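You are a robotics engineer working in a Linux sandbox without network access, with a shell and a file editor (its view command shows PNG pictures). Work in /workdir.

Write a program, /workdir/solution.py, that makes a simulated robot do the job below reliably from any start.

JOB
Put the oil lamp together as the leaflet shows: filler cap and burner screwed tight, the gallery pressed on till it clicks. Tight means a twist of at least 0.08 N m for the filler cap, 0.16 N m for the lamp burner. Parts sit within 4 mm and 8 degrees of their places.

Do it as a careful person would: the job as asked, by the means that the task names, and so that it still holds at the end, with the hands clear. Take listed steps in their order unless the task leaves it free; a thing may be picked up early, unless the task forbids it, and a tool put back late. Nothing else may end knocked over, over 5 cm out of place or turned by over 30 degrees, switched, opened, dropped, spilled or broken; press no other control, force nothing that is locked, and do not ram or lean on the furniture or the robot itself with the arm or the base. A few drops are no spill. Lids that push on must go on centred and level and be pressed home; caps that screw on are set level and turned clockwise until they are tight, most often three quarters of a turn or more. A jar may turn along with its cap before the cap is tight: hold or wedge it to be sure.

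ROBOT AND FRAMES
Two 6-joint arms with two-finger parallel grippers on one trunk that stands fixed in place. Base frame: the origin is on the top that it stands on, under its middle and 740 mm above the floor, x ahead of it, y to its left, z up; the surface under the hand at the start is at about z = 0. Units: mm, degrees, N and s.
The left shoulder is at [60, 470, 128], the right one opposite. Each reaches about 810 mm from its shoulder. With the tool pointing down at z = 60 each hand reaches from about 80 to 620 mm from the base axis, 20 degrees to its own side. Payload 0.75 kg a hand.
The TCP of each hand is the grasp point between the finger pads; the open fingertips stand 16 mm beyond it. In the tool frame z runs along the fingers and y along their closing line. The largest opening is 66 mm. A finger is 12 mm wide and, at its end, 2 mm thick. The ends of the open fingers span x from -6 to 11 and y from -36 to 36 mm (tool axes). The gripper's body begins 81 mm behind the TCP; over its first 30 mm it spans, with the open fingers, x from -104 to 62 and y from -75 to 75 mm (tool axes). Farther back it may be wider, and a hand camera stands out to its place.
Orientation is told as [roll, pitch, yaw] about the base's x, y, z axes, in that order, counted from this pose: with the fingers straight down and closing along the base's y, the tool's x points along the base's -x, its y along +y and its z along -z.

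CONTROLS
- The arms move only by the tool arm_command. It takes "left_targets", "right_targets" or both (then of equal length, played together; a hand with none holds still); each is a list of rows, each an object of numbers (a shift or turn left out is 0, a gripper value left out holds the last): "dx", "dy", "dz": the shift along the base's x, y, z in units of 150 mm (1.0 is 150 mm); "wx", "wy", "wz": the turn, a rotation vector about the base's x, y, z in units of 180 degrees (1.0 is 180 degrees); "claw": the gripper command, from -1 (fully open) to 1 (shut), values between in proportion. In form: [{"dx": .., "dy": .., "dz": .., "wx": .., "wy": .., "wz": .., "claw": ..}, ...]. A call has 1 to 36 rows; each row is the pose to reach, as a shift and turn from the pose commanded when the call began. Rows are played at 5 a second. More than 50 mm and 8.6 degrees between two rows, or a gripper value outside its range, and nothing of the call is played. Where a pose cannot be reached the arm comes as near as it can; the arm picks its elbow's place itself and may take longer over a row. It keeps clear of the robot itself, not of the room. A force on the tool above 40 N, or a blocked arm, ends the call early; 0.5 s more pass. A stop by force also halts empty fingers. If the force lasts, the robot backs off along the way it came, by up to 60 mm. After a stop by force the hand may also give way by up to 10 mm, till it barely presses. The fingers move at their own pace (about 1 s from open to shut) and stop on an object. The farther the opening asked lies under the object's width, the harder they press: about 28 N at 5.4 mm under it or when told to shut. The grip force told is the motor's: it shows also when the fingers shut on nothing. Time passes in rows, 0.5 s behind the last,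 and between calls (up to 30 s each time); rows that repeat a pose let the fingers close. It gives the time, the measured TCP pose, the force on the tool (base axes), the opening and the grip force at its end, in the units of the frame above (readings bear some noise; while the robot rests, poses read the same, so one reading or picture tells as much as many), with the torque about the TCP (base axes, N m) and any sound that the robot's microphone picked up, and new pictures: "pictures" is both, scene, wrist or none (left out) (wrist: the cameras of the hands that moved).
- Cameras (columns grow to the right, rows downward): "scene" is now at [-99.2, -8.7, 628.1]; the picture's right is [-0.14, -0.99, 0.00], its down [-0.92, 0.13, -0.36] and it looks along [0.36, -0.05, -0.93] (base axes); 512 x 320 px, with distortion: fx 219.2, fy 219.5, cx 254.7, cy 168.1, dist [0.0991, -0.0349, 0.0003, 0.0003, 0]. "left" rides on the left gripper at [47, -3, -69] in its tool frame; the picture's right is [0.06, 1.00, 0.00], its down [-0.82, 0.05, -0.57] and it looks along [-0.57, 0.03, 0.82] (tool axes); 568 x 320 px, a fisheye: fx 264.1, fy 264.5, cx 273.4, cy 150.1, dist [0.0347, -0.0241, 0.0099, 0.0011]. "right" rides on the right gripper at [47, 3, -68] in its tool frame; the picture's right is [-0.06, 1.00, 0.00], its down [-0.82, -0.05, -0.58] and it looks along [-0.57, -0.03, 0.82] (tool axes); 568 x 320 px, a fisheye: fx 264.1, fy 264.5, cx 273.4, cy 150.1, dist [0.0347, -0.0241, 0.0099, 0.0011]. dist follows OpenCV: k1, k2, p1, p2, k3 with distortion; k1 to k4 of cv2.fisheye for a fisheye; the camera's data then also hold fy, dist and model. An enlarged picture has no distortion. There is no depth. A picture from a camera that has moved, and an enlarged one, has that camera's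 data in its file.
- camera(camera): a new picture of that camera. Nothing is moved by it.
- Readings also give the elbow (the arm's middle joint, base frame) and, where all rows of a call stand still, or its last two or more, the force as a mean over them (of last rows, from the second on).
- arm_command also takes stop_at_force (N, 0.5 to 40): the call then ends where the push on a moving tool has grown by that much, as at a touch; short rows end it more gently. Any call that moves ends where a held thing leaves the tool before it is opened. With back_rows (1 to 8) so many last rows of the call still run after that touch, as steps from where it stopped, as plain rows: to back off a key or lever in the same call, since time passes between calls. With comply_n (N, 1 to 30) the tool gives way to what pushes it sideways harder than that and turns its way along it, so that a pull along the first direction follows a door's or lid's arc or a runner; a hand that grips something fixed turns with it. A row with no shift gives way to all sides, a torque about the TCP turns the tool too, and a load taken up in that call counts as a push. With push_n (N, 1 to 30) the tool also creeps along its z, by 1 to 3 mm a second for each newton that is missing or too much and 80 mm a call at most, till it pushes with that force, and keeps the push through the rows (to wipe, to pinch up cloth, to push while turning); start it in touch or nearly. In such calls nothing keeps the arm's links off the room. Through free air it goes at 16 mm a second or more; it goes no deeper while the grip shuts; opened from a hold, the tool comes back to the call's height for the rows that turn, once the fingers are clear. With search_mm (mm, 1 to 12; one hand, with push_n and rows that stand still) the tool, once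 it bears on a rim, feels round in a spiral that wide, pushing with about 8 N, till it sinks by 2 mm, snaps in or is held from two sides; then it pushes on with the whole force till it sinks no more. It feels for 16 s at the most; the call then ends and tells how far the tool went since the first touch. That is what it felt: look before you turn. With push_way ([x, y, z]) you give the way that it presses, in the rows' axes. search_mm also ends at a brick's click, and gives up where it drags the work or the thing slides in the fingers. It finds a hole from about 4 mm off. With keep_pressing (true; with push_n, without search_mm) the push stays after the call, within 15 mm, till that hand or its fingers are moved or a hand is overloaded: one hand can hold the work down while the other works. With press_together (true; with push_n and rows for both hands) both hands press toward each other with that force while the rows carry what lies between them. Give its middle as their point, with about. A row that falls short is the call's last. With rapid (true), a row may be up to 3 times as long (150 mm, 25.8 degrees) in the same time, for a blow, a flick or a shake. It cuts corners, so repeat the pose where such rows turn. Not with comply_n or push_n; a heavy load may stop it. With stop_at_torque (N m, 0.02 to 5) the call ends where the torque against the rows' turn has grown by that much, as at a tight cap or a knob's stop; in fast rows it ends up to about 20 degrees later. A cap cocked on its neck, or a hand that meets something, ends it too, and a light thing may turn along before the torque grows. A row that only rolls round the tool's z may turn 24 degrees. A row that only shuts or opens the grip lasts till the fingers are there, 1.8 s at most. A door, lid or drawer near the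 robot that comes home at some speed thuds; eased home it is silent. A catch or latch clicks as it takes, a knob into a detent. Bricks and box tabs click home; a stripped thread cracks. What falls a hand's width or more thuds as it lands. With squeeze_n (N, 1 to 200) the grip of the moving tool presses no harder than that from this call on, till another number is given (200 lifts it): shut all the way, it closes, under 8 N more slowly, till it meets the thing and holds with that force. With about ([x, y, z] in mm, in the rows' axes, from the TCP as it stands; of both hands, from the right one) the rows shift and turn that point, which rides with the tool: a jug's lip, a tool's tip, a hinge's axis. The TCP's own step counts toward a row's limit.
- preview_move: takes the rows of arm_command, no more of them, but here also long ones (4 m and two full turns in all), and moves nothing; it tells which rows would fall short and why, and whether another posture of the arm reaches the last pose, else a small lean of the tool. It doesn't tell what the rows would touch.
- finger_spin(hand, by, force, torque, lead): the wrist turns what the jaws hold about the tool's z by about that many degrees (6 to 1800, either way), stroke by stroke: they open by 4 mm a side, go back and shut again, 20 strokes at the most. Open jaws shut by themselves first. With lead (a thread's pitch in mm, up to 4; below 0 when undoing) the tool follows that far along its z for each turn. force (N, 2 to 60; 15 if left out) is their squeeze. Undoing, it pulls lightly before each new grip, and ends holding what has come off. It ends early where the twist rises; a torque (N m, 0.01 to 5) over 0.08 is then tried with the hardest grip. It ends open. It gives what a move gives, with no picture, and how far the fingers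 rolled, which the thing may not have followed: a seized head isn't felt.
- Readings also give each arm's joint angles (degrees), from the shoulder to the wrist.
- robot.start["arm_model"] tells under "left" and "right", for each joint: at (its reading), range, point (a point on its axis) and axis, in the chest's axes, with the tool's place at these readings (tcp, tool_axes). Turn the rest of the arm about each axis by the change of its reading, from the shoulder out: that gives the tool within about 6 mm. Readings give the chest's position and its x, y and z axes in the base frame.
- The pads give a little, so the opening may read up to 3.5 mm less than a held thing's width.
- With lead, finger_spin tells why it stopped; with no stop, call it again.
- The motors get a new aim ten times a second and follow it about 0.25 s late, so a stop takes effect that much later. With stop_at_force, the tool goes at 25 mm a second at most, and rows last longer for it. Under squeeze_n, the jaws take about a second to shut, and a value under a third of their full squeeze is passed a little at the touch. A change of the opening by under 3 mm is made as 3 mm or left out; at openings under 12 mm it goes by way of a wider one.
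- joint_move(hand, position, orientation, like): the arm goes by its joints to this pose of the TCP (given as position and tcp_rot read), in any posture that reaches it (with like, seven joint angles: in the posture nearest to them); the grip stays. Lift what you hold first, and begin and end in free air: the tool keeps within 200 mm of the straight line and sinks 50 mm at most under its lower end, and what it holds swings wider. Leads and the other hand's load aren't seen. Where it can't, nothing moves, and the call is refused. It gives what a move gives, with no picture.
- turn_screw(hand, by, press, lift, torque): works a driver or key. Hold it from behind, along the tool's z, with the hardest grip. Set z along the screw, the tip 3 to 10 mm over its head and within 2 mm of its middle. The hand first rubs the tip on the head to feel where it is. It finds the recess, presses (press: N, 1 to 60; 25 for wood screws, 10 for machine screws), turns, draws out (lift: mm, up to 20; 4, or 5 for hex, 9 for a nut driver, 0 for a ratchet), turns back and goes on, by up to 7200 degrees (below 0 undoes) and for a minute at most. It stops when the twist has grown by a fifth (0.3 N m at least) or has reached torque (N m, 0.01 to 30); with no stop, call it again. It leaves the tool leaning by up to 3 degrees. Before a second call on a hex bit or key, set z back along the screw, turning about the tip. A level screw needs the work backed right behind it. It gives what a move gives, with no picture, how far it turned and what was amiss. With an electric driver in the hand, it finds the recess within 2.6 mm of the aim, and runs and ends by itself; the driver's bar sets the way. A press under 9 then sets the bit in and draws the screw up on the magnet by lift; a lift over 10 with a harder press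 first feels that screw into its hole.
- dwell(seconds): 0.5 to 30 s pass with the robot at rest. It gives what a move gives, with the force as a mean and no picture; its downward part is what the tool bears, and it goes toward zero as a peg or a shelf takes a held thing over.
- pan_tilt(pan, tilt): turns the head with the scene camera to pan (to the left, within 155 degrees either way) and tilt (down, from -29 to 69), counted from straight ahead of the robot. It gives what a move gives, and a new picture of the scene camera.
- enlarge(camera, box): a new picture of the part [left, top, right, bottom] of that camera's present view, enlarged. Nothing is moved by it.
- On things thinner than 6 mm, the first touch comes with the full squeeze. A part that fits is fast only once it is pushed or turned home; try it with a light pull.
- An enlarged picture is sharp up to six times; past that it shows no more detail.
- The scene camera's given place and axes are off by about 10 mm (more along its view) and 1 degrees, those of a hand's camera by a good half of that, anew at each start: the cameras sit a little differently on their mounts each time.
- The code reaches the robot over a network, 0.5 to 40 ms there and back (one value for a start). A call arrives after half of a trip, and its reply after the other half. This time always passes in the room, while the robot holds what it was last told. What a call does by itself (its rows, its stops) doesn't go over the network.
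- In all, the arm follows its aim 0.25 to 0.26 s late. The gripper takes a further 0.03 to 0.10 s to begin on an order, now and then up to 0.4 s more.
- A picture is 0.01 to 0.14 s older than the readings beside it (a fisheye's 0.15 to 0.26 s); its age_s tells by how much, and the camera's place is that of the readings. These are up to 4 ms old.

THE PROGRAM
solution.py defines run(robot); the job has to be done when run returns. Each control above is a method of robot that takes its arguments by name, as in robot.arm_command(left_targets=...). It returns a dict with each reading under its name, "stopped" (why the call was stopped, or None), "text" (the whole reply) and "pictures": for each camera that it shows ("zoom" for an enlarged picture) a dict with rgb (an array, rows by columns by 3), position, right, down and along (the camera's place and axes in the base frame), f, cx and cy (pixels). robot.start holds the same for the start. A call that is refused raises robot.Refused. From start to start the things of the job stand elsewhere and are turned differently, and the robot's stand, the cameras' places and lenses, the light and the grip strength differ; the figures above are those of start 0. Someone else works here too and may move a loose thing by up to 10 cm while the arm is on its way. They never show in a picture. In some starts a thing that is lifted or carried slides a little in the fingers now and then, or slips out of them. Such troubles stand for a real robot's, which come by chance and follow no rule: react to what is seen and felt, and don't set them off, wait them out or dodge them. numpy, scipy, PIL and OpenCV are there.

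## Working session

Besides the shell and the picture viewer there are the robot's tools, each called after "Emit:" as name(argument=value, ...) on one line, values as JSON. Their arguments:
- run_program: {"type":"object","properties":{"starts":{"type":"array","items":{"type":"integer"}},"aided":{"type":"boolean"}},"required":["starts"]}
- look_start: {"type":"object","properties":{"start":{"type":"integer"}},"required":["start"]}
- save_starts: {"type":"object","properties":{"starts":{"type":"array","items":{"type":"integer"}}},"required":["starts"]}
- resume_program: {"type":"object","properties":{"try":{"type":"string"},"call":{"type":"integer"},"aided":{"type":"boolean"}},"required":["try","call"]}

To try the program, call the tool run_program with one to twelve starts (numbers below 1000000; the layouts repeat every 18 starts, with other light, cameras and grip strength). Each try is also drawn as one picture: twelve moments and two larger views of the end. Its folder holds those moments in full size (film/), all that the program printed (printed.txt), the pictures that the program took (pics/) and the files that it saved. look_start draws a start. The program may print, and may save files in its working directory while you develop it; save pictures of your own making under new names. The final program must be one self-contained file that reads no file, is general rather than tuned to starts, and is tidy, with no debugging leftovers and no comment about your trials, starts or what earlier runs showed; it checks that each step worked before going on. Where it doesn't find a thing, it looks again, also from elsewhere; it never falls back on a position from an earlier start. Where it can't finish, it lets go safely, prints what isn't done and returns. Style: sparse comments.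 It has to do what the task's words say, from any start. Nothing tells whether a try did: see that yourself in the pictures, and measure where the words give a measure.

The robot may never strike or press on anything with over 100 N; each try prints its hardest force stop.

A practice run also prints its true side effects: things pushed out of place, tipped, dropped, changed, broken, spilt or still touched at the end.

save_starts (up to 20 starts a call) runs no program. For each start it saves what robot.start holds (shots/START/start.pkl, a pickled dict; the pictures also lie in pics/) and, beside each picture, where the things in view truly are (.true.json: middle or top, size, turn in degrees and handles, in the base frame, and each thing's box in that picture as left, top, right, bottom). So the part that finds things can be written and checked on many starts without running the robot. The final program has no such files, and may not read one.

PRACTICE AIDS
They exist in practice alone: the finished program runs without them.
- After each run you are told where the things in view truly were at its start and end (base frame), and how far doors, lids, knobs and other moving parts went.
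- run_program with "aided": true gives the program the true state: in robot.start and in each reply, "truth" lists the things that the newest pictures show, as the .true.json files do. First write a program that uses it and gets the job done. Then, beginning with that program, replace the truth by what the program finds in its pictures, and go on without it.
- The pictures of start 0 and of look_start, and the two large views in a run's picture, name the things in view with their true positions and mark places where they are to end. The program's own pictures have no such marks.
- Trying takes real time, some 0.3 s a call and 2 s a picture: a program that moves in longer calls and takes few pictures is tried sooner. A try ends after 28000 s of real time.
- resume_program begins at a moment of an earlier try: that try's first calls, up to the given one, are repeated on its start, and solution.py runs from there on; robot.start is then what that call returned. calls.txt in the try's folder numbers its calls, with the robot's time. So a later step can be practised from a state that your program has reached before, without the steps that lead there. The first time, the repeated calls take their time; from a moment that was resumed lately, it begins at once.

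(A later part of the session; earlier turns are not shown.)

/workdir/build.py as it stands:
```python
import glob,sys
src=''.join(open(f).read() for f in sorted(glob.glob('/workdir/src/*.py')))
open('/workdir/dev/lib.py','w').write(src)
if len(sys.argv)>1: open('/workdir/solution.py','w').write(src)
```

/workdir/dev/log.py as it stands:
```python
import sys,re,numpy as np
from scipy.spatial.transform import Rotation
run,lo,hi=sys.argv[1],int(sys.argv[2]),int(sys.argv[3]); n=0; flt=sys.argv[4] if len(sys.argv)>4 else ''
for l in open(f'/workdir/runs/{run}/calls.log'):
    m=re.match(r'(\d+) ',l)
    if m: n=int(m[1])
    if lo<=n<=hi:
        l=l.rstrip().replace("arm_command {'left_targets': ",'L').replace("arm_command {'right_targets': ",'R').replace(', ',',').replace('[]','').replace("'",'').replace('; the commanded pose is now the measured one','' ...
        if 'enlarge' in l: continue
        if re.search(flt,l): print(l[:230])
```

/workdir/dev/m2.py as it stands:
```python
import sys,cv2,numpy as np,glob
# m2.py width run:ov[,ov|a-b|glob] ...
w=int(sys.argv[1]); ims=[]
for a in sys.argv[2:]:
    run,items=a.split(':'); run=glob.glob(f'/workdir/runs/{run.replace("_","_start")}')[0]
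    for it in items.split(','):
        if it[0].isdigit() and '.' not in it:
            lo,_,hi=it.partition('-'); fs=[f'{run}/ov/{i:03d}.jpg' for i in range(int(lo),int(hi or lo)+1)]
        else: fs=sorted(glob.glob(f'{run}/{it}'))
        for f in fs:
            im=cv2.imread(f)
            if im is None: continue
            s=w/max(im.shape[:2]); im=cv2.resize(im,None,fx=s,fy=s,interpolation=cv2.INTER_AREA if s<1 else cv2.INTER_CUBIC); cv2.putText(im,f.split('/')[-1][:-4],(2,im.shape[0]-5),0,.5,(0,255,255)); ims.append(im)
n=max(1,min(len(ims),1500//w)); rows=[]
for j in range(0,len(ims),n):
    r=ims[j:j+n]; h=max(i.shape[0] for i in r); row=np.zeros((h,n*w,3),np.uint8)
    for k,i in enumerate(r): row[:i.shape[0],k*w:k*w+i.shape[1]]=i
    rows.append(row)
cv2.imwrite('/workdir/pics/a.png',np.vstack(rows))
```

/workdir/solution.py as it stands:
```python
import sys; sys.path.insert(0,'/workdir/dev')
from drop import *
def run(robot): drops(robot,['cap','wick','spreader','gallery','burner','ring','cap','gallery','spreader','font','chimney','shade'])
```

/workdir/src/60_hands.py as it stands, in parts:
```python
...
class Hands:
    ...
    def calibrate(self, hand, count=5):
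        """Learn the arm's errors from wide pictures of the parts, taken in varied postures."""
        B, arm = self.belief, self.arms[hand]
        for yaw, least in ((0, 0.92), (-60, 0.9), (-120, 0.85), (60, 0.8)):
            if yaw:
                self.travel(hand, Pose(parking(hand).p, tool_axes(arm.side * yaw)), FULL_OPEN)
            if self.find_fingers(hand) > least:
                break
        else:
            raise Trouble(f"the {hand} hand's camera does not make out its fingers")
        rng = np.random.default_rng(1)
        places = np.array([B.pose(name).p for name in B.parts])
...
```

```bash
cd /workdir && sed -i 's/((0, 0.92), (-60, 0.9), (-120, 0.85), (60, 0.8))/((0, 0.9), (-60, 0.88), (-120, 0.85), (60, 0.8))/' src/60_hands.py && python3 build.py && python3 dev/log.py 040_start3 200 420 "ov|^#" | cut -c1-110; python3 dev/log.py 040_start0 212 240 | cut -c1-150; python3 dev/m2.py 375 040_3:33-40 040_0:$(grep -n "" /dev/null; python3 dev/log.py 040_start0 212 232 "ov[0-9]" | grep -o "ov[0-9]*" | head -4 | tr -d 'ov' | paste -sd,)
```

```text
# grasp spreader
   ov34 left f1298 spr100
   ov35 left f989 spr92
# recover 35 ) |   File "/workdir/dev/drop.py",line 12,in step |     s.fetch(n) |     ~~~~~~~^^^ |   File "/wo
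   ov36 scene f784 sta97 fon94 cap92 rin92 wic88 spr63 chi77
# grasp spreader
   ov37 left f393 sta92 rin96 wic85 spr64 chi77
# recover 37 ) |   File "/workdir/dev/drop.py",line 12,in step |     s.fetch(n) |     ~~~~~~~^^^ |   File "/wo
   ov38 left f391 sta95 fon80 rin96 wic86 spr56
   ov39 left f398 sta95 cap95 rin92 wic86 spr69 chi61
# grasp spreader
212 camera {camera: scene}
# grasp gallery
214 R18} 256.9 [213.3,-394.1,82.4] [-2.4,-0.8,-108.6] F [0.3,1.6,4.0] T [-0.08,0.19,0.01] o 66.0 0.0 
   ov39 right f843 gal94
217 R11} 259.9 [210.0,-392.5,43.2] [-2.3,-0.8,-108.6] F [-0.6,1.3,4.9] T [-0.13,0.14,0.03] o 66.0 0.0 
   ov40 right f665 gal93
219 R1} 260.9 [210.4,-394.6,40.7] [-2.8,-1.2,-108.9] F [-0.6,0.4,2.8] T [-0.09,0.16,0.03] o 66.0 0.1 
220 R1} 261.6 [210.5,-394.7,40.6] [-2.8,-1.1,-109.0] F [-0.6,1.2,3.7] T [-0.12,0.17,0.02] o 66.0 0.0 
221 R1} 262.3 [210.5,-394.7,40.5] [-2.8,-1.1,-109.0] F [-1.2,0.9,3.2] T [-0.1,0.15,-0.01] o 66.0 0.0 
222 R1} 263.1 [210.4,-394.8,40.4] [-2.8,-1.1,-109.0] F [-0.8,0.2,2.4] T [-0.12,0.17,0.03] o 66.0 0.1 
223 R1} 263.8 [210.4,-394.8,40.4] [-2.8,-1.2,-109.0] F [-1.3,0.3,2.6] T [-0.13,0.14,0.05] o 66.0 0.1 
224 R1} 264.5 [210.3,-394.9,40.3] [-2.9,-1.2,-109.0] F [-1.2,0.3,2.8] T [-0.09,0.11,0.0] o 66.0 0.1 
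225 R1} 265.2 [210.3,-394.9,40.2] [-2.9,-1.2,-109.0] F [-1.4,0.2,3.9] T [-0.13,0.13,0.03] o 66.0 0.0 
226 R1} 266.0 [210.2,-394.9,40.2] [-2.9,-1.2,-109.0] F [-1.4,1.0,3.0] T [-0.13,0.09,0.02] o 66.0 0.1 
227 R1} 266.7 [210.4,-394.8,40.0] [-2.9,-1.2,-109.0] F [-1.7,0.1,3.1] T [-0.07,0.15,0.04] o 66.0 0.0 
# recover 40 ck (most recent call last): |   File "/workdir/dev/lib.py",line 2133,in persist |     return step() |   File "/workdir/dev/drop.py",line 
228 L1} 267.4 [207.4,457.2,271.3] [-1.0,-1.1,-1.8] F [0.1,0.4,-2.5] T [-0.07,-0.17,-0.03] o 66.0 0.0 
229 R1} 268.1 [205.1,-396.8,52.4] [-4.3,-2.4,-109.1] F [1.2,1.4,-5.2] T [0.04,-0.12,0.05] o 66.0 0.0 
230 R11} 270.9 [204.6,-397.6,122.9] [-5.2,-2.9,-109.3] F [0.1,0.4,-4.7] T [0.07,-0.16,-0.04] o 66.0 0.1 
# grasp gallery
232 R7} 273.2 [211.8,-393.6,81.6] [-2.2,-1.4,-123.4] F [0.9,-0.5,3.9] T [-0.01,0.19,0.0] o 66.0 0.0 
   ov41 right f839 gal94
235 R11} 276.3 [211.5,-393.9,43.8] [-2.0,-1.7,-123.9] F [-1.5,0.1,4.0] T [-0.13,0.13,0.04] o 66.0 0.1 
   ov42 right f662 gal91
237 R1} 277.2 [212.6,-394.0,42.1] [-1.9,-1.6,-123.9] F [-0.2,1.2,5.2] T [-0.07,0.15,-0.04] o 66.0 0.1 
238 R1} 278.0 [211.9,-394.7,40.6] [-1.9,-1.6,-123.9] F [0.5,0.3,4.0] T [-0.11,0.14,0.0] o 66.0 0.0 
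239 R1} 278.7 [211.5,-394.3,37.6] [-2.1,-1.3,-123.3] F [0.6,0.7,4.1] T [-0.13,0.13,0.03] o 66.0 0.0 
240 R1} 279.4 [211.4,-395.1,36.3] [-2.0,-1.1,-123.5] F [1.6,1.5,4.0] T [-0.09,0.15,-0.01] o 66.0 0.1 
```

View /workdir/pics/a.png

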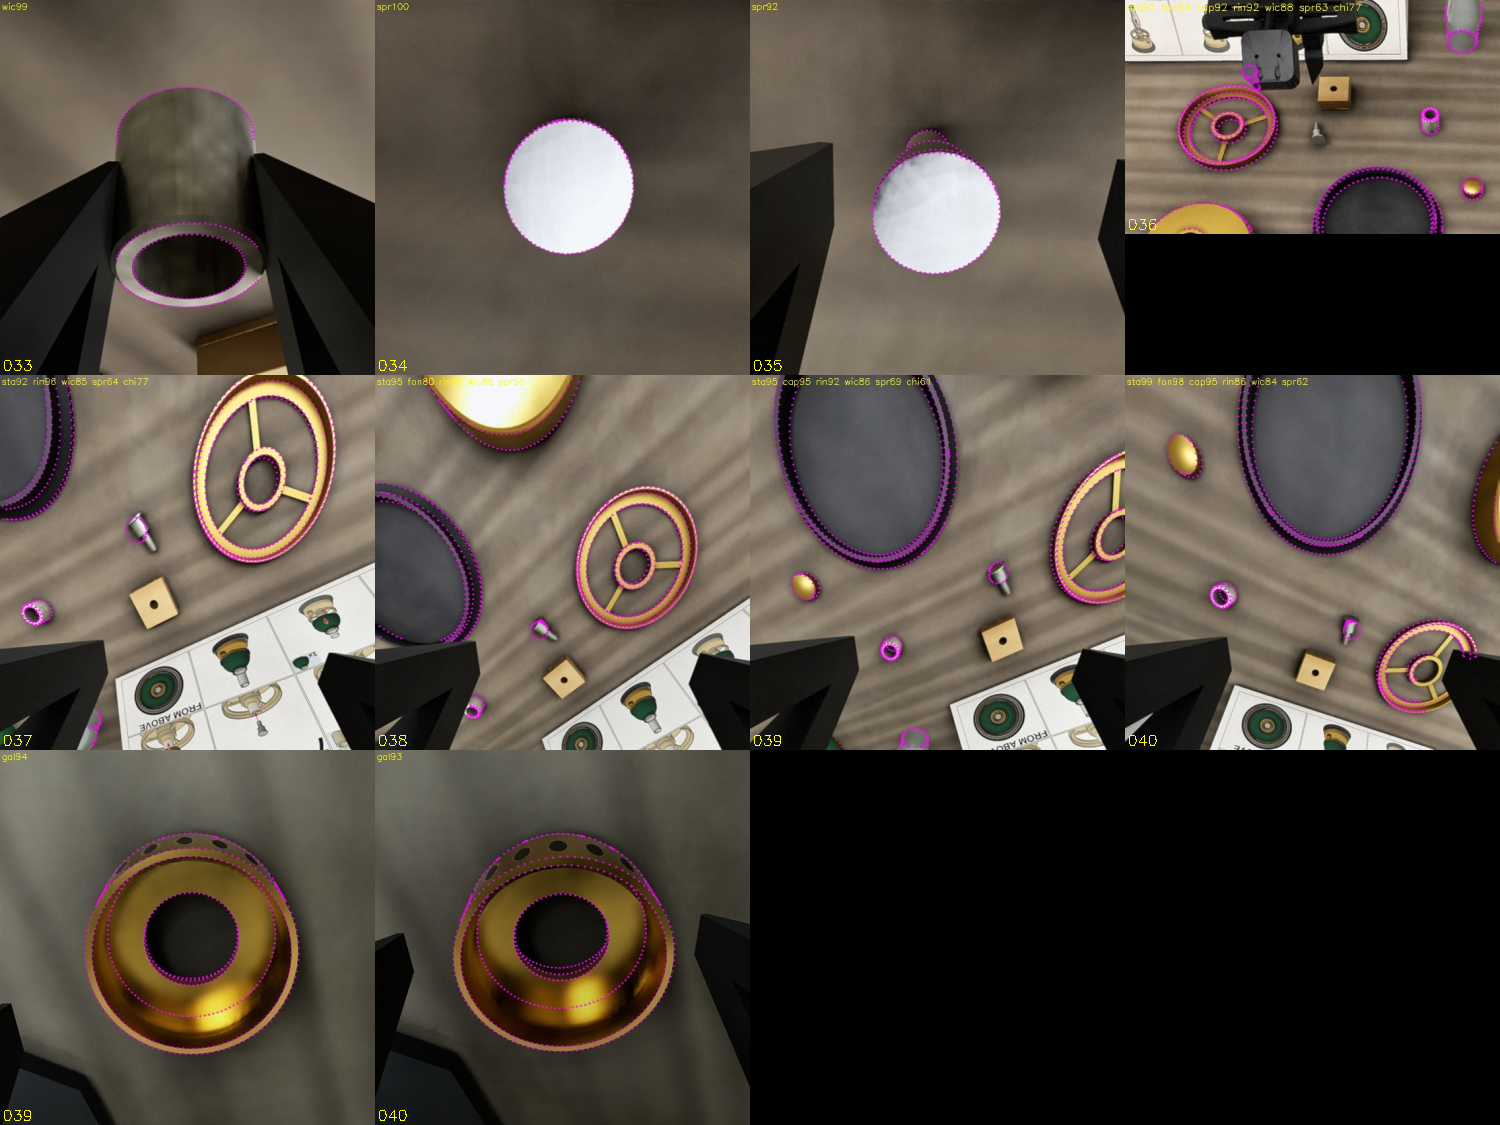

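```bash
cd /workdir && wc -l src/*.py && ls dev
```

```text
    83 src/10_geom.py
   203 src/20_arm.py
   160 src/30_vision.py
    61 src/35_parts.py
   273 src/40_belief.py
   204 src/45_scan.py
   175 src/50_room.py
   236 src/60_hands.py
   170 src/65_find.py
   277 src/70_moves.py
   195 src/75_fit.py
   165 src/80_job.py
  2202 total
__pycache__
an1.py
an10.py
an11.py
an12.py
an13.py
an2.py
an3.py
an4.py
an5.py
an6.py
an7.py
an8.py
an9.py
base.py
d6.py
d7.py
det0.py
det1.py
det2.py
det3.py
det4.py
det5.py
drop.py
f1.py
f2.py
f3.py
fake.py
fakeall.sh
fing_0left.npz
fing_0right.npz
fing_10left.npz
fing_10right.npz
fitlib.py
go.py
harness.py
heads.py
lib.py
log.py
m2.py
mont.py
off.py
prof.py
steps.py
t1.py
```

```bash
cd /workdir && cat src/10_geom.py src/20_arm.py src/30_vision.py src/35_parts.py
```

```text
from collections import namedtuple
from itertools import islice, product

import cv2
import numpy as np
from scipy.spatial.transform import Rotation

X, Y, Z = np.eye(3)
DOWN = np.diag([-1.0, 1.0, -1.0])


def norm(v):
    return float(np.linalg.norm(v))


def unit(v):
    v = np.asarray(v, float)
    return v / np.maximum(np.linalg.norm(v, axis=-1, keepdims=True), 1e-9)


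def wrap(a):
    return (np.asarray(a) + 180.0) % 360.0 - 180.0


def rot(v):
    """Matrix of a rotation vector given in degrees."""
    return cv2.Rodrigues(np.radians(np.asarray(v, float)))[0]


def unrot(R):
    return np.degrees(Rotation.from_matrix(R).as_rotvec())


def angle(a, b):
    return float(np.degrees(np.arctan2(norm(np.cross(a, b)), np.dot(a, b))))


def bearing(v):
    return float(np.degrees(np.arctan2(v[1], v[0])))


def heading(a):
    return np.array([np.cos(np.radians(a)), np.sin(np.radians(a)), 0.0])


def swing(a, b):
    """The shortest rotation that takes direction a to direction b."""
    axis = np.cross(a, b)
    if norm(axis) < 1e-9:
        axis = np.cross(a, X if abs(unit(a)[0]) < 0.9 else Y)
    return rot(unit(axis) * angle(a, b))


class Pose:
    def __init__(self, p=(0, 0, 0), R=None):
        self.p = np.array(p, float)
        self.R = np.eye(3) if R is None else np.array(R, float)

    def __matmul__(self, other):
        if isinstance(other, Pose):
            return Pose(self.p + self.R @ other.p, self.R @ other.R)
        return np.asarray(other, float) @ self.R.T + self.p

    @property
    def inv(self):
        return Pose(-self.R.T @ self.p, self.R.T)

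    @property
    def axis(self):
        return self.R[:, 2]

    def shifted(self, d):
        return Pose(self.p + d, self.R)

    def turned(self, R, about):
        return Pose(about + R @ (self.p - about), R @ self.R)

    def nudged(self, d):
        """Shift by d[:3] and turn by d[3:], both in the parent's axes."""
        return Pose(self.p + d[:3], rot(d[3:]) @ self.R)

    def offset_to(self, other):
        return np.r_[other.p - self.p, unrot(other.R @ self.R.T)]


# ---------------------------------------------------------------- arms

SIDES = {"left": 1, "right": -1}
OTHER = {"left": "right", "right": "left"}
UPPER = np.array([60.0, 0.0, 300.0])
FOREARM, HAND = 300.0, 200.0
LIMITS = np.array([[-150, 150], [-60, 70], [13, 172], [-175, 175], [12, 126], [-175, 175]], float)
FULL_OPEN = 66.0


def about(axis, degrees):
    """Rotations about one coordinate axis, for any number of angles."""
    a = np.radians(degrees)
    i, j = (axis + 1) % 3, (axis + 2) % 3
    R = np.zeros(np.shape(a) + (3, 3))
    R[..., axis, axis] = 1
    R[..., i, i] = R[..., j, j] = np.cos(a)
    R[..., j, i] = np.sin(a)
    R[..., i, j] = -np.sin(a)
    return R


def links(side, q):
    """TCP, tool axes, joint points and joint axes, from the shoulder."""
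    q = np.moveaxis(np.asarray(q, float), -1, 0)
    waist = about(2, -side * q[0])
    elbow = waist @ about(1, q[1]) @ UPPER
    fore = waist @ about(1, q[1] + q[2]) @ about(2, -side * q[3])
    wrist = elbow + FOREARM * fore[..., 2]
    R = fore @ about(1, q[4]) @ about(2, -side * q[5])
    points = np.stack([0 * elbow, 0 * elbow, elbow, wrist, wrist, wrist], -2)
    axes = np.stack([-side * waist[..., 2], waist[..., 1], waist[..., 1],
                     -side * fore[..., 2], fore[..., 1], -side * R[..., 2]], -2)
    return wrist + HAND * R[..., 2], R, points, axes


def forward(side, q):
    return Pose(*links(side, q)[:2])


def inverse(side, p, R):
    """Joint angles for TCP poses given from the shoulder; NaN where out of reach."""
    w = p - HAND * R[..., 2]
    waist = np.degrees(np.arctan2(w[..., 1], w[..., 0]))
    upper, crook = norm(UPPER), np.degrees(np.arctan2(UPPER[0], UPPER[2]))
    c = ((w * w).sum(-1) - upper ** 2 - FOREARM ** 2) / (2 * upper * FOREARM)
    bend = np.arccos(np.where(np.abs(c) < 1, c, np.nan))
    lean = np.degrees(np.arctan2(np.hypot(w[..., 0], w[..., 1]), w[..., 2])
                      - np.arctan2(FOREARM * np.sin(bend), upper + FOREARM * c))
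    bend = np.degrees(bend)
    M = np.swapaxes(about(2, waist) @ about(1, lean + bend), -1, -2) @ R
    twist = np.degrees(np.arctan2(M[..., 1, 2], M[..., 0, 2]))
    pitch = np.degrees(np.arccos(np.clip(M[..., 2, 2], -1, 1)))
    roll = np.degrees(np.arctan2(M[..., 2, 1], -M[..., 2, 0]))
    return np.stack([-side * waist, lean - crook, bend + crook, -side * twist, pitch, -side * roll], -1)


def slack(q):
    """Degrees left to the nearest joint limit."""
    return np.nan_to_num(np.minimum(q - LIMITS[:, 0], LIMITS[:, 1] - q).min(-1), nan=-99.0)


class Arm:
    """Plays joint paths as rows, leading each joint by its sag and its friction."""

    def __init__(self, link, name):
        self.link, self.name, self.side = link, name, SIDES[name]
        model = link.state["arm_model"][name]
        self.shoulder = np.array(link.state["chest position"]) + model["point"][1]
        self.load = 0.0
        self.aim = forward(self.side, self.q + self.give(self.q)[0])

    def reading(self, key):
        return np.array(self.link.state[f"{self.name}_{key}"], float)

    @property
    def opening(self):
        return float(self.reading("opening"))

    @property
    def pose(self):
        R = Rotation.from_euler("xyz", self.reading("tcp_rot"), degrees=True).as_matrix()
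        return Pose(self.reading("position"), R @ DOWN)

    @property
    def q(self):
        return self.joints_at(self.pose)

    @property
    def lead(self):
        q = self.q
        return wrap(np.nan_to_num(inverse(self.side, self.aim.p, self.aim.R) - q - self.give(q)[0]))

    def joints_at(self, pose):
        coarse = np.delete(self.reading("joint angles"), 2)
        fine = inverse(self.side, pose.p - self.shoulder, pose.R)
        return fine if np.all(np.abs(fine - coarse) < 3) else coarse

    def give(self, q):
        """Sag and half the friction band of each joint, in degrees."""
        tcp, _, points, axes = links(self.side, q)
        out = np.cross(axes[1], Z)
        elbow, wrist, tip = points[2] @ out, points[3] @ out, tcp @ out
        weight = 0.0098 * self.load
        at_elbow = 0.0115 * (wrist - elbow) + 0.003 * (tip - wrist) + weight * (tip - elbow)
        at_shoulder = at_elbow + (0.0188 + weight) * elbow
        sag = np.array([0, -0.2 * at_shoulder, -0.12 * at_elbow, 0, 0, 0])
        return sag, np.array([0.12, 0.38 + 0.09 * abs(at_shoulder), 0.35, 0.18, 0.22, 0.17])

    def play(self, path, hold=2, opening=None, touching=False, **options):
        """Follow joint angles, one set a row. Returns why it stopped, if it did."""
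        before = last = self.q
        band = self.give(before)[1]
        lead, way, aims = np.clip(self.lead, -band, band), np.zeros(6), []
        for q in path:
            sag, band = self.give(q)
            moving = np.abs(q - last) > 0.04
            way = np.where(moving, np.sign(q - last), way)
            last = np.where(moving, q, last)
            lead = np.where(way != 0, way * band, lead)
            aims.append(q + sag + lead)
        poses = self.spaced([self.aim] + [forward(self.side, a) for a in aims])
        poses += poses[-1:] * hold
        while len(poses) > 1:
            n = 36 if max(norm(poses[0].offset_to(p)[3:]) for p in poses[:37]) < 170 else 18
            stopped = self.send([poses[0].offset_to(p) for p in poses[1:n + 1]], opening, **options)
            if stopped:
                return stopped
            poses = poses[n:]
        if not touching:
            sag, band = self.give(self.q)
            slid = (way != 0) & ((np.abs(self.q - before) > 0.25) | (np.abs(self.q - path[-1]) < 0.05))
            self.aim = forward(self.side, self.q + sag + np.where(slid, way * band, np.clip(self.lead, -band, band)))
        return None

    @staticmethod
    def spaced(poses):
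        out = poses[:1]
        for a, b in zip(poses, poses[1:]):
            d = a.offset_to(b)
            n = int(max(norm(d[:3]) / 49, norm(d[3:]) / 8.4)) + 1
            out += [a.nudged(d * (i + 1) / n) for i in range(n)]
        return out

    def send(self, steps, opening=None, **options):
        rows = [dict(zip(("dx", "dy", "dz", "wx", "wy", "wz"), map(float, np.r_[d[:3] / 150, d[3:] / 180])))
                for d in steps]
        if opening is not None:
            for row in rows:
                row["claw"] = float(np.clip(1 - 2 * opening / FULL_OPEN, -1, 1))
        reply = self.link.call("arm_command", **{f"{self.name}_targets": rows}, **options)
        self.aim = forward(self.side, self.q) if reply["stopped"] else self.aim.nudged(steps[-1])
        return reply["stopped"]

    def settle(self, opening=None, press=0.0, **options):
        """Take the lead off the joints, so that they do not creep on; press is how far down to aim instead."""
        aim = forward(self.side, self.q + self.give(self.q)[0]).shifted(-press * Z)
        poses = self.spaced([self.aim, aim])[1:] + [aim] * (opening is not None)
        return self.send([self.aim.offset_to(pose) for pose in poses], opening, **options)

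    def roll(self, degrees, step, sink=0.0, **options):
        """Turn about the tool's own axis alone; positive is clockwise seen from behind."""
        n = int(np.ceil(abs(degrees) / step))
        whole = np.r_[sink * self.aim.axis, degrees * self.aim.axis]
        return self.send([whole * (i + 1) / n for i in range(n)], **options)

    def paced(self, path, speed=40.0):
        """Resample a dense joint path into rows that start and end gently."""
        path = np.vstack([self.q, path])
        tcp, R = links(self.side, path)[:2]
        cos = (np.einsum("nij,nij->n", R[1:], R[:-1]) - 1) / 2
        cost = np.maximum.reduce([np.linalg.norm(np.diff(tcp, axis=0), axis=1) / speed,
                                  np.degrees(np.arccos(np.clip(cos, -1, 1))) / min(8.0, speed / 3),
                                  np.abs(np.diff(path, axis=0)).max(1) / 12])
        s = np.r_[0, np.cumsum(cost + 1e-9)]
        n = int(np.ceil(s[-1])) + (2 if s[-1] > 0.5 else 0)
        pace = np.minimum(1, 0.35 * np.minimum(np.arange(n) + 1, n - np.arange(n)))
        at = np.cumsum(pace) / pace.sum() * s[-1]
        return np.stack([np.interp(at, s, column) for column in path.T], 1)


class Trouble(Exception):
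    """A step did not go as it should."""


class Link:
    """The robot, its latest readings and what it has heard."""

    def __init__(self, robot):
        self.robot = robot
        self.state = dict(robot.start)
        self.heard = ""

    def call(self, control, **arguments):
        try:
            reply = getattr(self.robot, control)(**arguments)
        except self.robot.Refused as refusal:
            raise Trouble(f"{control} was refused: {refusal}") from None
        self.state.update({k: v for k, v in reply.items() if k != "pictures"})
        self.heard += "".join(line for line in reply["text"].splitlines() if line.startswith("heard"))
        return reply


# ---------------------------------------------------------------- shapes and pictures

class Lathe:
    """A solid of revolution, from its (radius, height) profile."""

    def __init__(self, profile, at=(0, 0, 0), glass=False):
        self.a = np.array(profile, float)
        self.b = np.roll(self.a, -1, 0)
        along = unit(self.b - self.a)
        self.n = np.c_[along[:, 1], -along[:, 0]]
        self.crease = (self.n * np.roll(self.n, 1, 0)).sum(1) < 0.82
        self.at, self.glass = np.array(at, float), glass

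    def edges(self, eye, step):
        """Points, tangents and whether on the outline, of what may show as edges from eye."""
        eye = eye - self.at
        rho, facing = max(np.hypot(*eye[:2]), 1e-6), np.arctan2(eye[1], eye[0])
        found = []
        for i, (r, z) in enumerate(self.a):
            n = self.n[i]
            if r > 0:
                count = int(np.clip(2 * np.pi * r / step, 16, 110))
                phi = (np.arange(count) + 0.37 * i) * 2 * np.pi / count
                one, two = [m[0] * (rho * np.cos(phi - facing) - r) + m[1] * (eye[2] - z) > 0
                            for m in (self.n[i - 1], n)]
                keep = (one != two) | (self.crease[i] & (one | self.glass))
                out = unit(n + self.n[i - 1])
                found += [(r, z, p, 0, 0, 1, *out, o) for p, o in zip(phi[keep], (one != two)[keep])]
            cos = (r - n[1] * (eye[2] - z) / n[0]) / rho if n[0] > 0.05 else 1
            if abs(cos) < 1:
                d = self.b[i] - self.a[i]
                count = int(norm(d) / step + 0.6)
                found += [(*(self.a[i] + d * (j + 0.5) / count), facing + sign * np.arccos(cos), *unit(d), 0, *n, 1)
                          for j in range(count) for sign in (1, -1)]
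        r, z, phi, dr, dz, round_, nr, nz, outline = np.array(found).T[:, :, None]
        radial, level = np.c_[np.cos(phi), np.sin(phi), 0 * phi], np.c_[-np.sin(phi), np.cos(phi), 0 * phi]
        return self.at + r * radial + z * Z, dr * radial + dz * Z + round_ * level, nr * radial + nz * Z, outline[:, 0]

    def hides(self, points, eye):
        if self.glass:
            return np.zeros(len(points), bool)
        P, D = points - self.at, unit(eye - points)
        nr, nz = self.n.T
        u, v = (self.n * self.a).sum(1) - nz * P[:, 2:], -nz * D[:, 2:]
        A = nr ** 2 * (D[:, :2] ** 2).sum(1)[:, None] - v * v
        B = nr ** 2 * (P[:, :2] * D[:, :2]).sum(1)[:, None] - u * v
        C = nr ** 2 * (P[:, :2] ** 2).sum(1)[:, None] - u * u
        A = np.where(np.abs(A) < 1e-12, 1e-12, A)
        root = np.sqrt(np.maximum(B * B - A * C, 0))
        d = self.b - self.a
        hidden = np.zeros(len(P), bool)
        for t in ((root - B) / A, (-root - B) / A):
            Q = P[:, None] + t[..., None] * D[:, None]
            r, z = np.hypot(Q[..., 0], Q[..., 1]) - self.a[:, 0], Q[..., 2] - self.a[:, 1]
            f = (r * d[:, 0] + z * d[:, 1]) / (d * d).sum(1)
            hidden |= ((t > 1.0) & (t < norm(eye - self.at) + 100) & (f >= 0) & (f <= 1)
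                       & (np.abs(r * nr + z * nz) < 0.05)).any(1)
        return hidden


class Lines:
    """Straight edges."""

    def __init__(self, *segments):
        self.segments = np.array(segments, float)

    def edges(self, eye, step):
        rows = [np.r_[a + (b - a) * (j + 0.5) / n, unit(b - a)]
                for a, b in self.segments for n in [max(2, int(norm(b - a) / step))] for j in range(n)]
        rows = np.array(rows)
        return rows[:, :3], rows[:, 3:], unit(eye - rows[:, :3]), np.ones(len(rows))

    def hides(self, points, eye):
        return np.zeros(len(points), bool)


def finger_edges(opening):
    outline = [((7.8, 0, 14.5), (-0.9, 0, 14.5)), ((-1.7, 0, 13), (-10, 0, -35)), ((9.3, 0, -25), (15, 0, -45))]
    return Lines(*[[(x, side * (opening / 2 + y), z) for x, y, z in ends] for ends in outline for side in (1, -1)])


def behind_fingers(points, eye, opening):
    """Whether a finger stands between eye and points, all in the tool's frame."""
    hidden = np.zeros(len(points), bool)
    for side in (1, -1):
        normals = np.array([[0, 0, 1], [1, 0, 0.3], [-1, 0, 0.18], [0, -side, 0], [0, side, 0.36], [0, 0, -1]])
        limits = np.array([15.5, 13.8, 5.0, 0.3 - opening / 2, opening / 2 + 8.5, 85])
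        start, rate = points @ normals.T - limits, (eye - points) @ normals.T
        t = -start / np.where(np.abs(rate) < 1e-9, 1e-9, rate)
        hidden |= np.where(rate < 0, t, 0).max(1) < np.where(rate >= 0, t, 1).min(1)
    return hidden


class View:
    """An undistorted picture and the camera's place as the robot reads it."""

    def __init__(self, camera, data):
        self.camera, self.rgb = camera, np.ascontiguousarray(data["rgb"])
        self.given = camera_pose(data)
        self.f, self.centre = data["f"], np.array([data["cx"], data["cy"]])
        self.size = np.array(self.rgb.shape[1::-1])
        smooth = cv2.GaussianBlur(self.rgb.astype(np.float32), (0, 0), 0.8)
        self.tint = smooth / (smooth.mean(2, keepdims=True) + 15)
        self.layers = np.dstack([np.sqrt(smooth.mean(2) + 10) * 22, (self.tint[..., 0] - self.tint[..., 2]) * 130,
                                 (self.tint[..., 1] * 2 - self.tint[..., 0] - self.tint[..., 2]) * 70])
        self._grain, self._blurred = None, {}

    def pixels(self, points):
        return points[..., :2] / np.maximum(points[..., 2:], 1e-3) * self.f + self.centre

    def rays(self, pixels):
        pixels = np.asarray(pixels, float)
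        return np.concatenate([(pixels - self.centre) / self.f, np.ones(pixels.shape[:-1] + (1,))], -1)

    def inside(self, pixels, border=3):
        return ((pixels > border) & (pixels < self.size - 1 - border)).all(-1)

    def edges_across(self, pixels, normals, reach):
        """Offsets and strengths of the clearest edges along each normal."""
        d = np.arange(-reach - 1, reach + 1.01, 0.5)
        line = pixels[:, None] + d[:, None] * normals[:, None]
        sideways = np.c_[-normals[:, 1], normals[:, 0]][:, None]
        values = sum(sample(self.layers, line + s * sideways) for s in (-1.5, 0, 1.5)) / 3
        g = np.linalg.norm(values[:, 2:] - values[:, :-2], axis=2)
        low, mid, high = g[:, :-2], g[:, 1:-1], g[:, 2:]
        offset = d[2:-2] + 0.25 * (low - high) / np.minimum(low - 2 * mid + high, -1e-6)
        peak = np.where((mid >= low) & (mid > high), mid, 0)
        best = np.argsort(-peak, 1)[:, :6]
        peak, offset = np.take_along_axis(peak, best, 1), np.take_along_axis(offset, best, 1)
        return np.where(peak > 0, offset, 0), peak ** 2 / (peak ** 2 + 16)

    def grain(self, blur):
        """Direction of the edges near each pixel, as a vector of twice their angle."""
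        if self._grain is None:
            gx, gy = (cv2.Sobel(self.layers, -1, i, 1 - i) / 8 for i in (1, 0))
            xx, xy, yy = gx * gx, gx * gy, gy * gy
            self._grain = 0
            for part in (slice(0, 1), slice(1, 3)):
                a, b, c = (m[..., part].sum(2) for m in (xx, xy, yy))
                self._grain = self._grain + np.dstack([a - c, 2 * b]) / (a + c + 20)[..., None]
        if blur not in self._blurred:
            self._blurred = {blur: cv2.GaussianBlur(self._grain, (0, 0), blur)}
        return self._blurred[blur]

    def alignment(self, pixels, normals, blur):
        """How well the picture's edges at these pixels lie across these normals, from -1 to 1."""
        x, y = np.moveaxis(normals, -1, 0)
        return (sample(self.grain(blur), pixels, cv2.BORDER_CONSTANT) * np.stack([x * x - y * y, 2 * x * y], -1)).sum(-1)


def camera_pose(data):
    U, _, V = np.linalg.svd(np.array([data["right"], data["down"], data["along"]], float).T)
    return Pose(data["position"], U @ V)


def sample(image, pixels, border=cv2.BORDER_REPLICATE):
    pixels = np.asarray(pixels, np.float32)
    return cv2.remap(image, pixels[..., 0], pixels[..., 1], cv2.INTER_LINEAR, borderMode=border)


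# ---------------------------------------------------------------- the parts

FILLER = Lathe([(0, 41), (11.5, 41), (11.5, 42.8), (7.3, 42.8), (7.3, 50), (6.3, 51), (5.3, 51), (5.3, 50.8),
                (0, 50.8)], at=(50, 0, 0))
SPOKES = Lines(*[[r * heading(a) + s * heading(a + 90) + 3.3 * Z for r in (23, 51)]
                 for a in (0, 120, 240) for s in (-2.5, 2.5)])
MARKS = {"font": FILLER, "ring": SPOKES}
SHAPES = {
    "stand": [Lathe([(0, 0), (80, 0), (80, 5), (72.8, 11), (72, 26), (68.7, 26), (67, 10), (0, 10)])],
    "font": [Lathe([(0, 0), (62, 0), (66, 2.2), (66, 35), (64.8, 38), (19, 45), (19, 60), (14.3, 60), (14.3, 44),
                    (0, 44)])],
    "cap": [Lathe([(0, 0), (12.4, 0), (12.4, 13), (6, 14.5), (0, 15)])],
    "burner": [Lathe([(0, 0), (12.5, 0), (13.8, 1.5), (13.8, 8), (21.8, 8), (21.8, 24), (16, 24), (16, 42),
                      (14.6, 43.5), (7.6, 43.5), (7.6, 67), (6.7, 68), (5, 68), (4.5, 50), (0, 50)])],
    "ring": [Lathe([(52, 0), (63, 0), (63, 12.3), (61.3, 12.3), (59.7, 3.3), (52, 3.3)]),
             Lathe([(16.5, 0), (21.1, 0), (21.1, 10), (16.5, 10)])],
    "wick": [Lathe([(8, 0), (11.1, 0), (11.1, 24.5), (10.5, 25.7), (8, 25.7)])],
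    "spreader": [Lathe([(0, 0), (3, 0), (4, 1), (4, 18), (7, 18), (7, 31), (9.5, 31), (9.5, 32.5), (0, 32.5)])],
    "gallery": [Lathe([(16, 0), (23.5, 0), (24.6, 5), (25.4, 10), (25.7, 28), (24, 28), (22.5, 17), (22, 13.2),
                       (12.4, 13.2), (12.4, 10), (16, 10)])],
    "chimney": [Lathe([(19.5, 0), (21, 0), (21, 17), (22.8, 30), (25, 43), (24.5, 54), (21.7, 66), (18.2, 88),
                       (17.6, 105), (17, 150), (15.2, 150), (16.5, 86), (23.5, 45), (19.5, 16)], glass=True)],
    "shade": [Lathe([(55.7, 0), (58.4, 0), (58.4, 12), (57.7, 23), (56.2, 31), (51.4, 43.5), (47.2, 52), (42, 60),
                     (35.3, 65.5), (30, 69.5), (30, 88), (27, 88), (27, 68), (50, 42)])],
}
RADIUS = {name: max(s.a[:, 0].max() for s in shapes if isinstance(s, Lathe)) for name, shapes in SHAPES.items()}
HEIGHT = {name: max(s.a[:, 1].max() for s in shapes if isinstance(s, Lathe)) for name, shapes in SHAPES.items()}

# Where the fingers hold it (height on the part, depth on the tool), its width there, the tool's tilts, its mass.
Grip = namedtuple("Grip", "height depth width tilts mass")
LEANS = (0, 10, -10, 20, -20, 30, 40)
GRIPS = {
    "font": Grip(54, 9, 38, LEANS[:6], 0.3),
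    "cap": Grip(9, 10.5, 24.8, LEANS, 0.02),
    "burner": Grip(35, 8, 31.2, LEANS, 0.1),
    "ring": Grip(6, 11, 42.2, LEANS[:6], 0.08),
    "wick": Grip(17, 6, 22.2, LEANS, 0.0),
    "spreader": Grip(30, 7, 19, LEANS, 0.01),
    "gallery": Grip(19, 6, 51.2, LEANS, 0.04),
    "chimney": Grip(125, 0, 34.6, (30, 20, 40, 10, 50, 0, 60, -20), 0.06),
    "shade": Grip(80, 5, 60, (60, 55, 65, 70), 0.2),
}
FROM_THE_FOOT = {"burner": Grip(16, 11.5, 43.6, (), 0.1), "cap": Grip(5.7, 10.5, 24.8, (), 0.02),
                 "spreader": Grip(21, 9, 14, (), 0.01)}

# In the leaflet's order: what it goes on and where; how far above that it is clear of the lamp,
# first meets a close fit, and rests at most before it is screwed or pressed home.
Seat = namedtuple("Seat", "on at clear entry rest")
SEATS = {
    "font": Seat("stand", (0, 0, 10), 16, 16, 3),
    "cap": Seat("font", (50, 0, 43), 17, 8, 7.2),
    "burner": Seat("font", (0, 0, 52), 12, 8, 6.6),
    "ring": Seat("burner", (0, 0, 24), 44, 19.5, 2.5),
    "wick": Seat("burner", (0, 0, 43.5), 24.5, 24.5, 2.5),
    "spreader": Seat("burner", (0, 0, 50), 19, 18, 2.5),
    "gallery": Seat("burner", (0, 0, 34), 49, 25, 4.5),
    "chimney": Seat("gallery", (0, 0, 13.2), 36, 15, 3),
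    "shade": Seat("ring", (0, 0, 3.3), 170, 9, 3),
}
```

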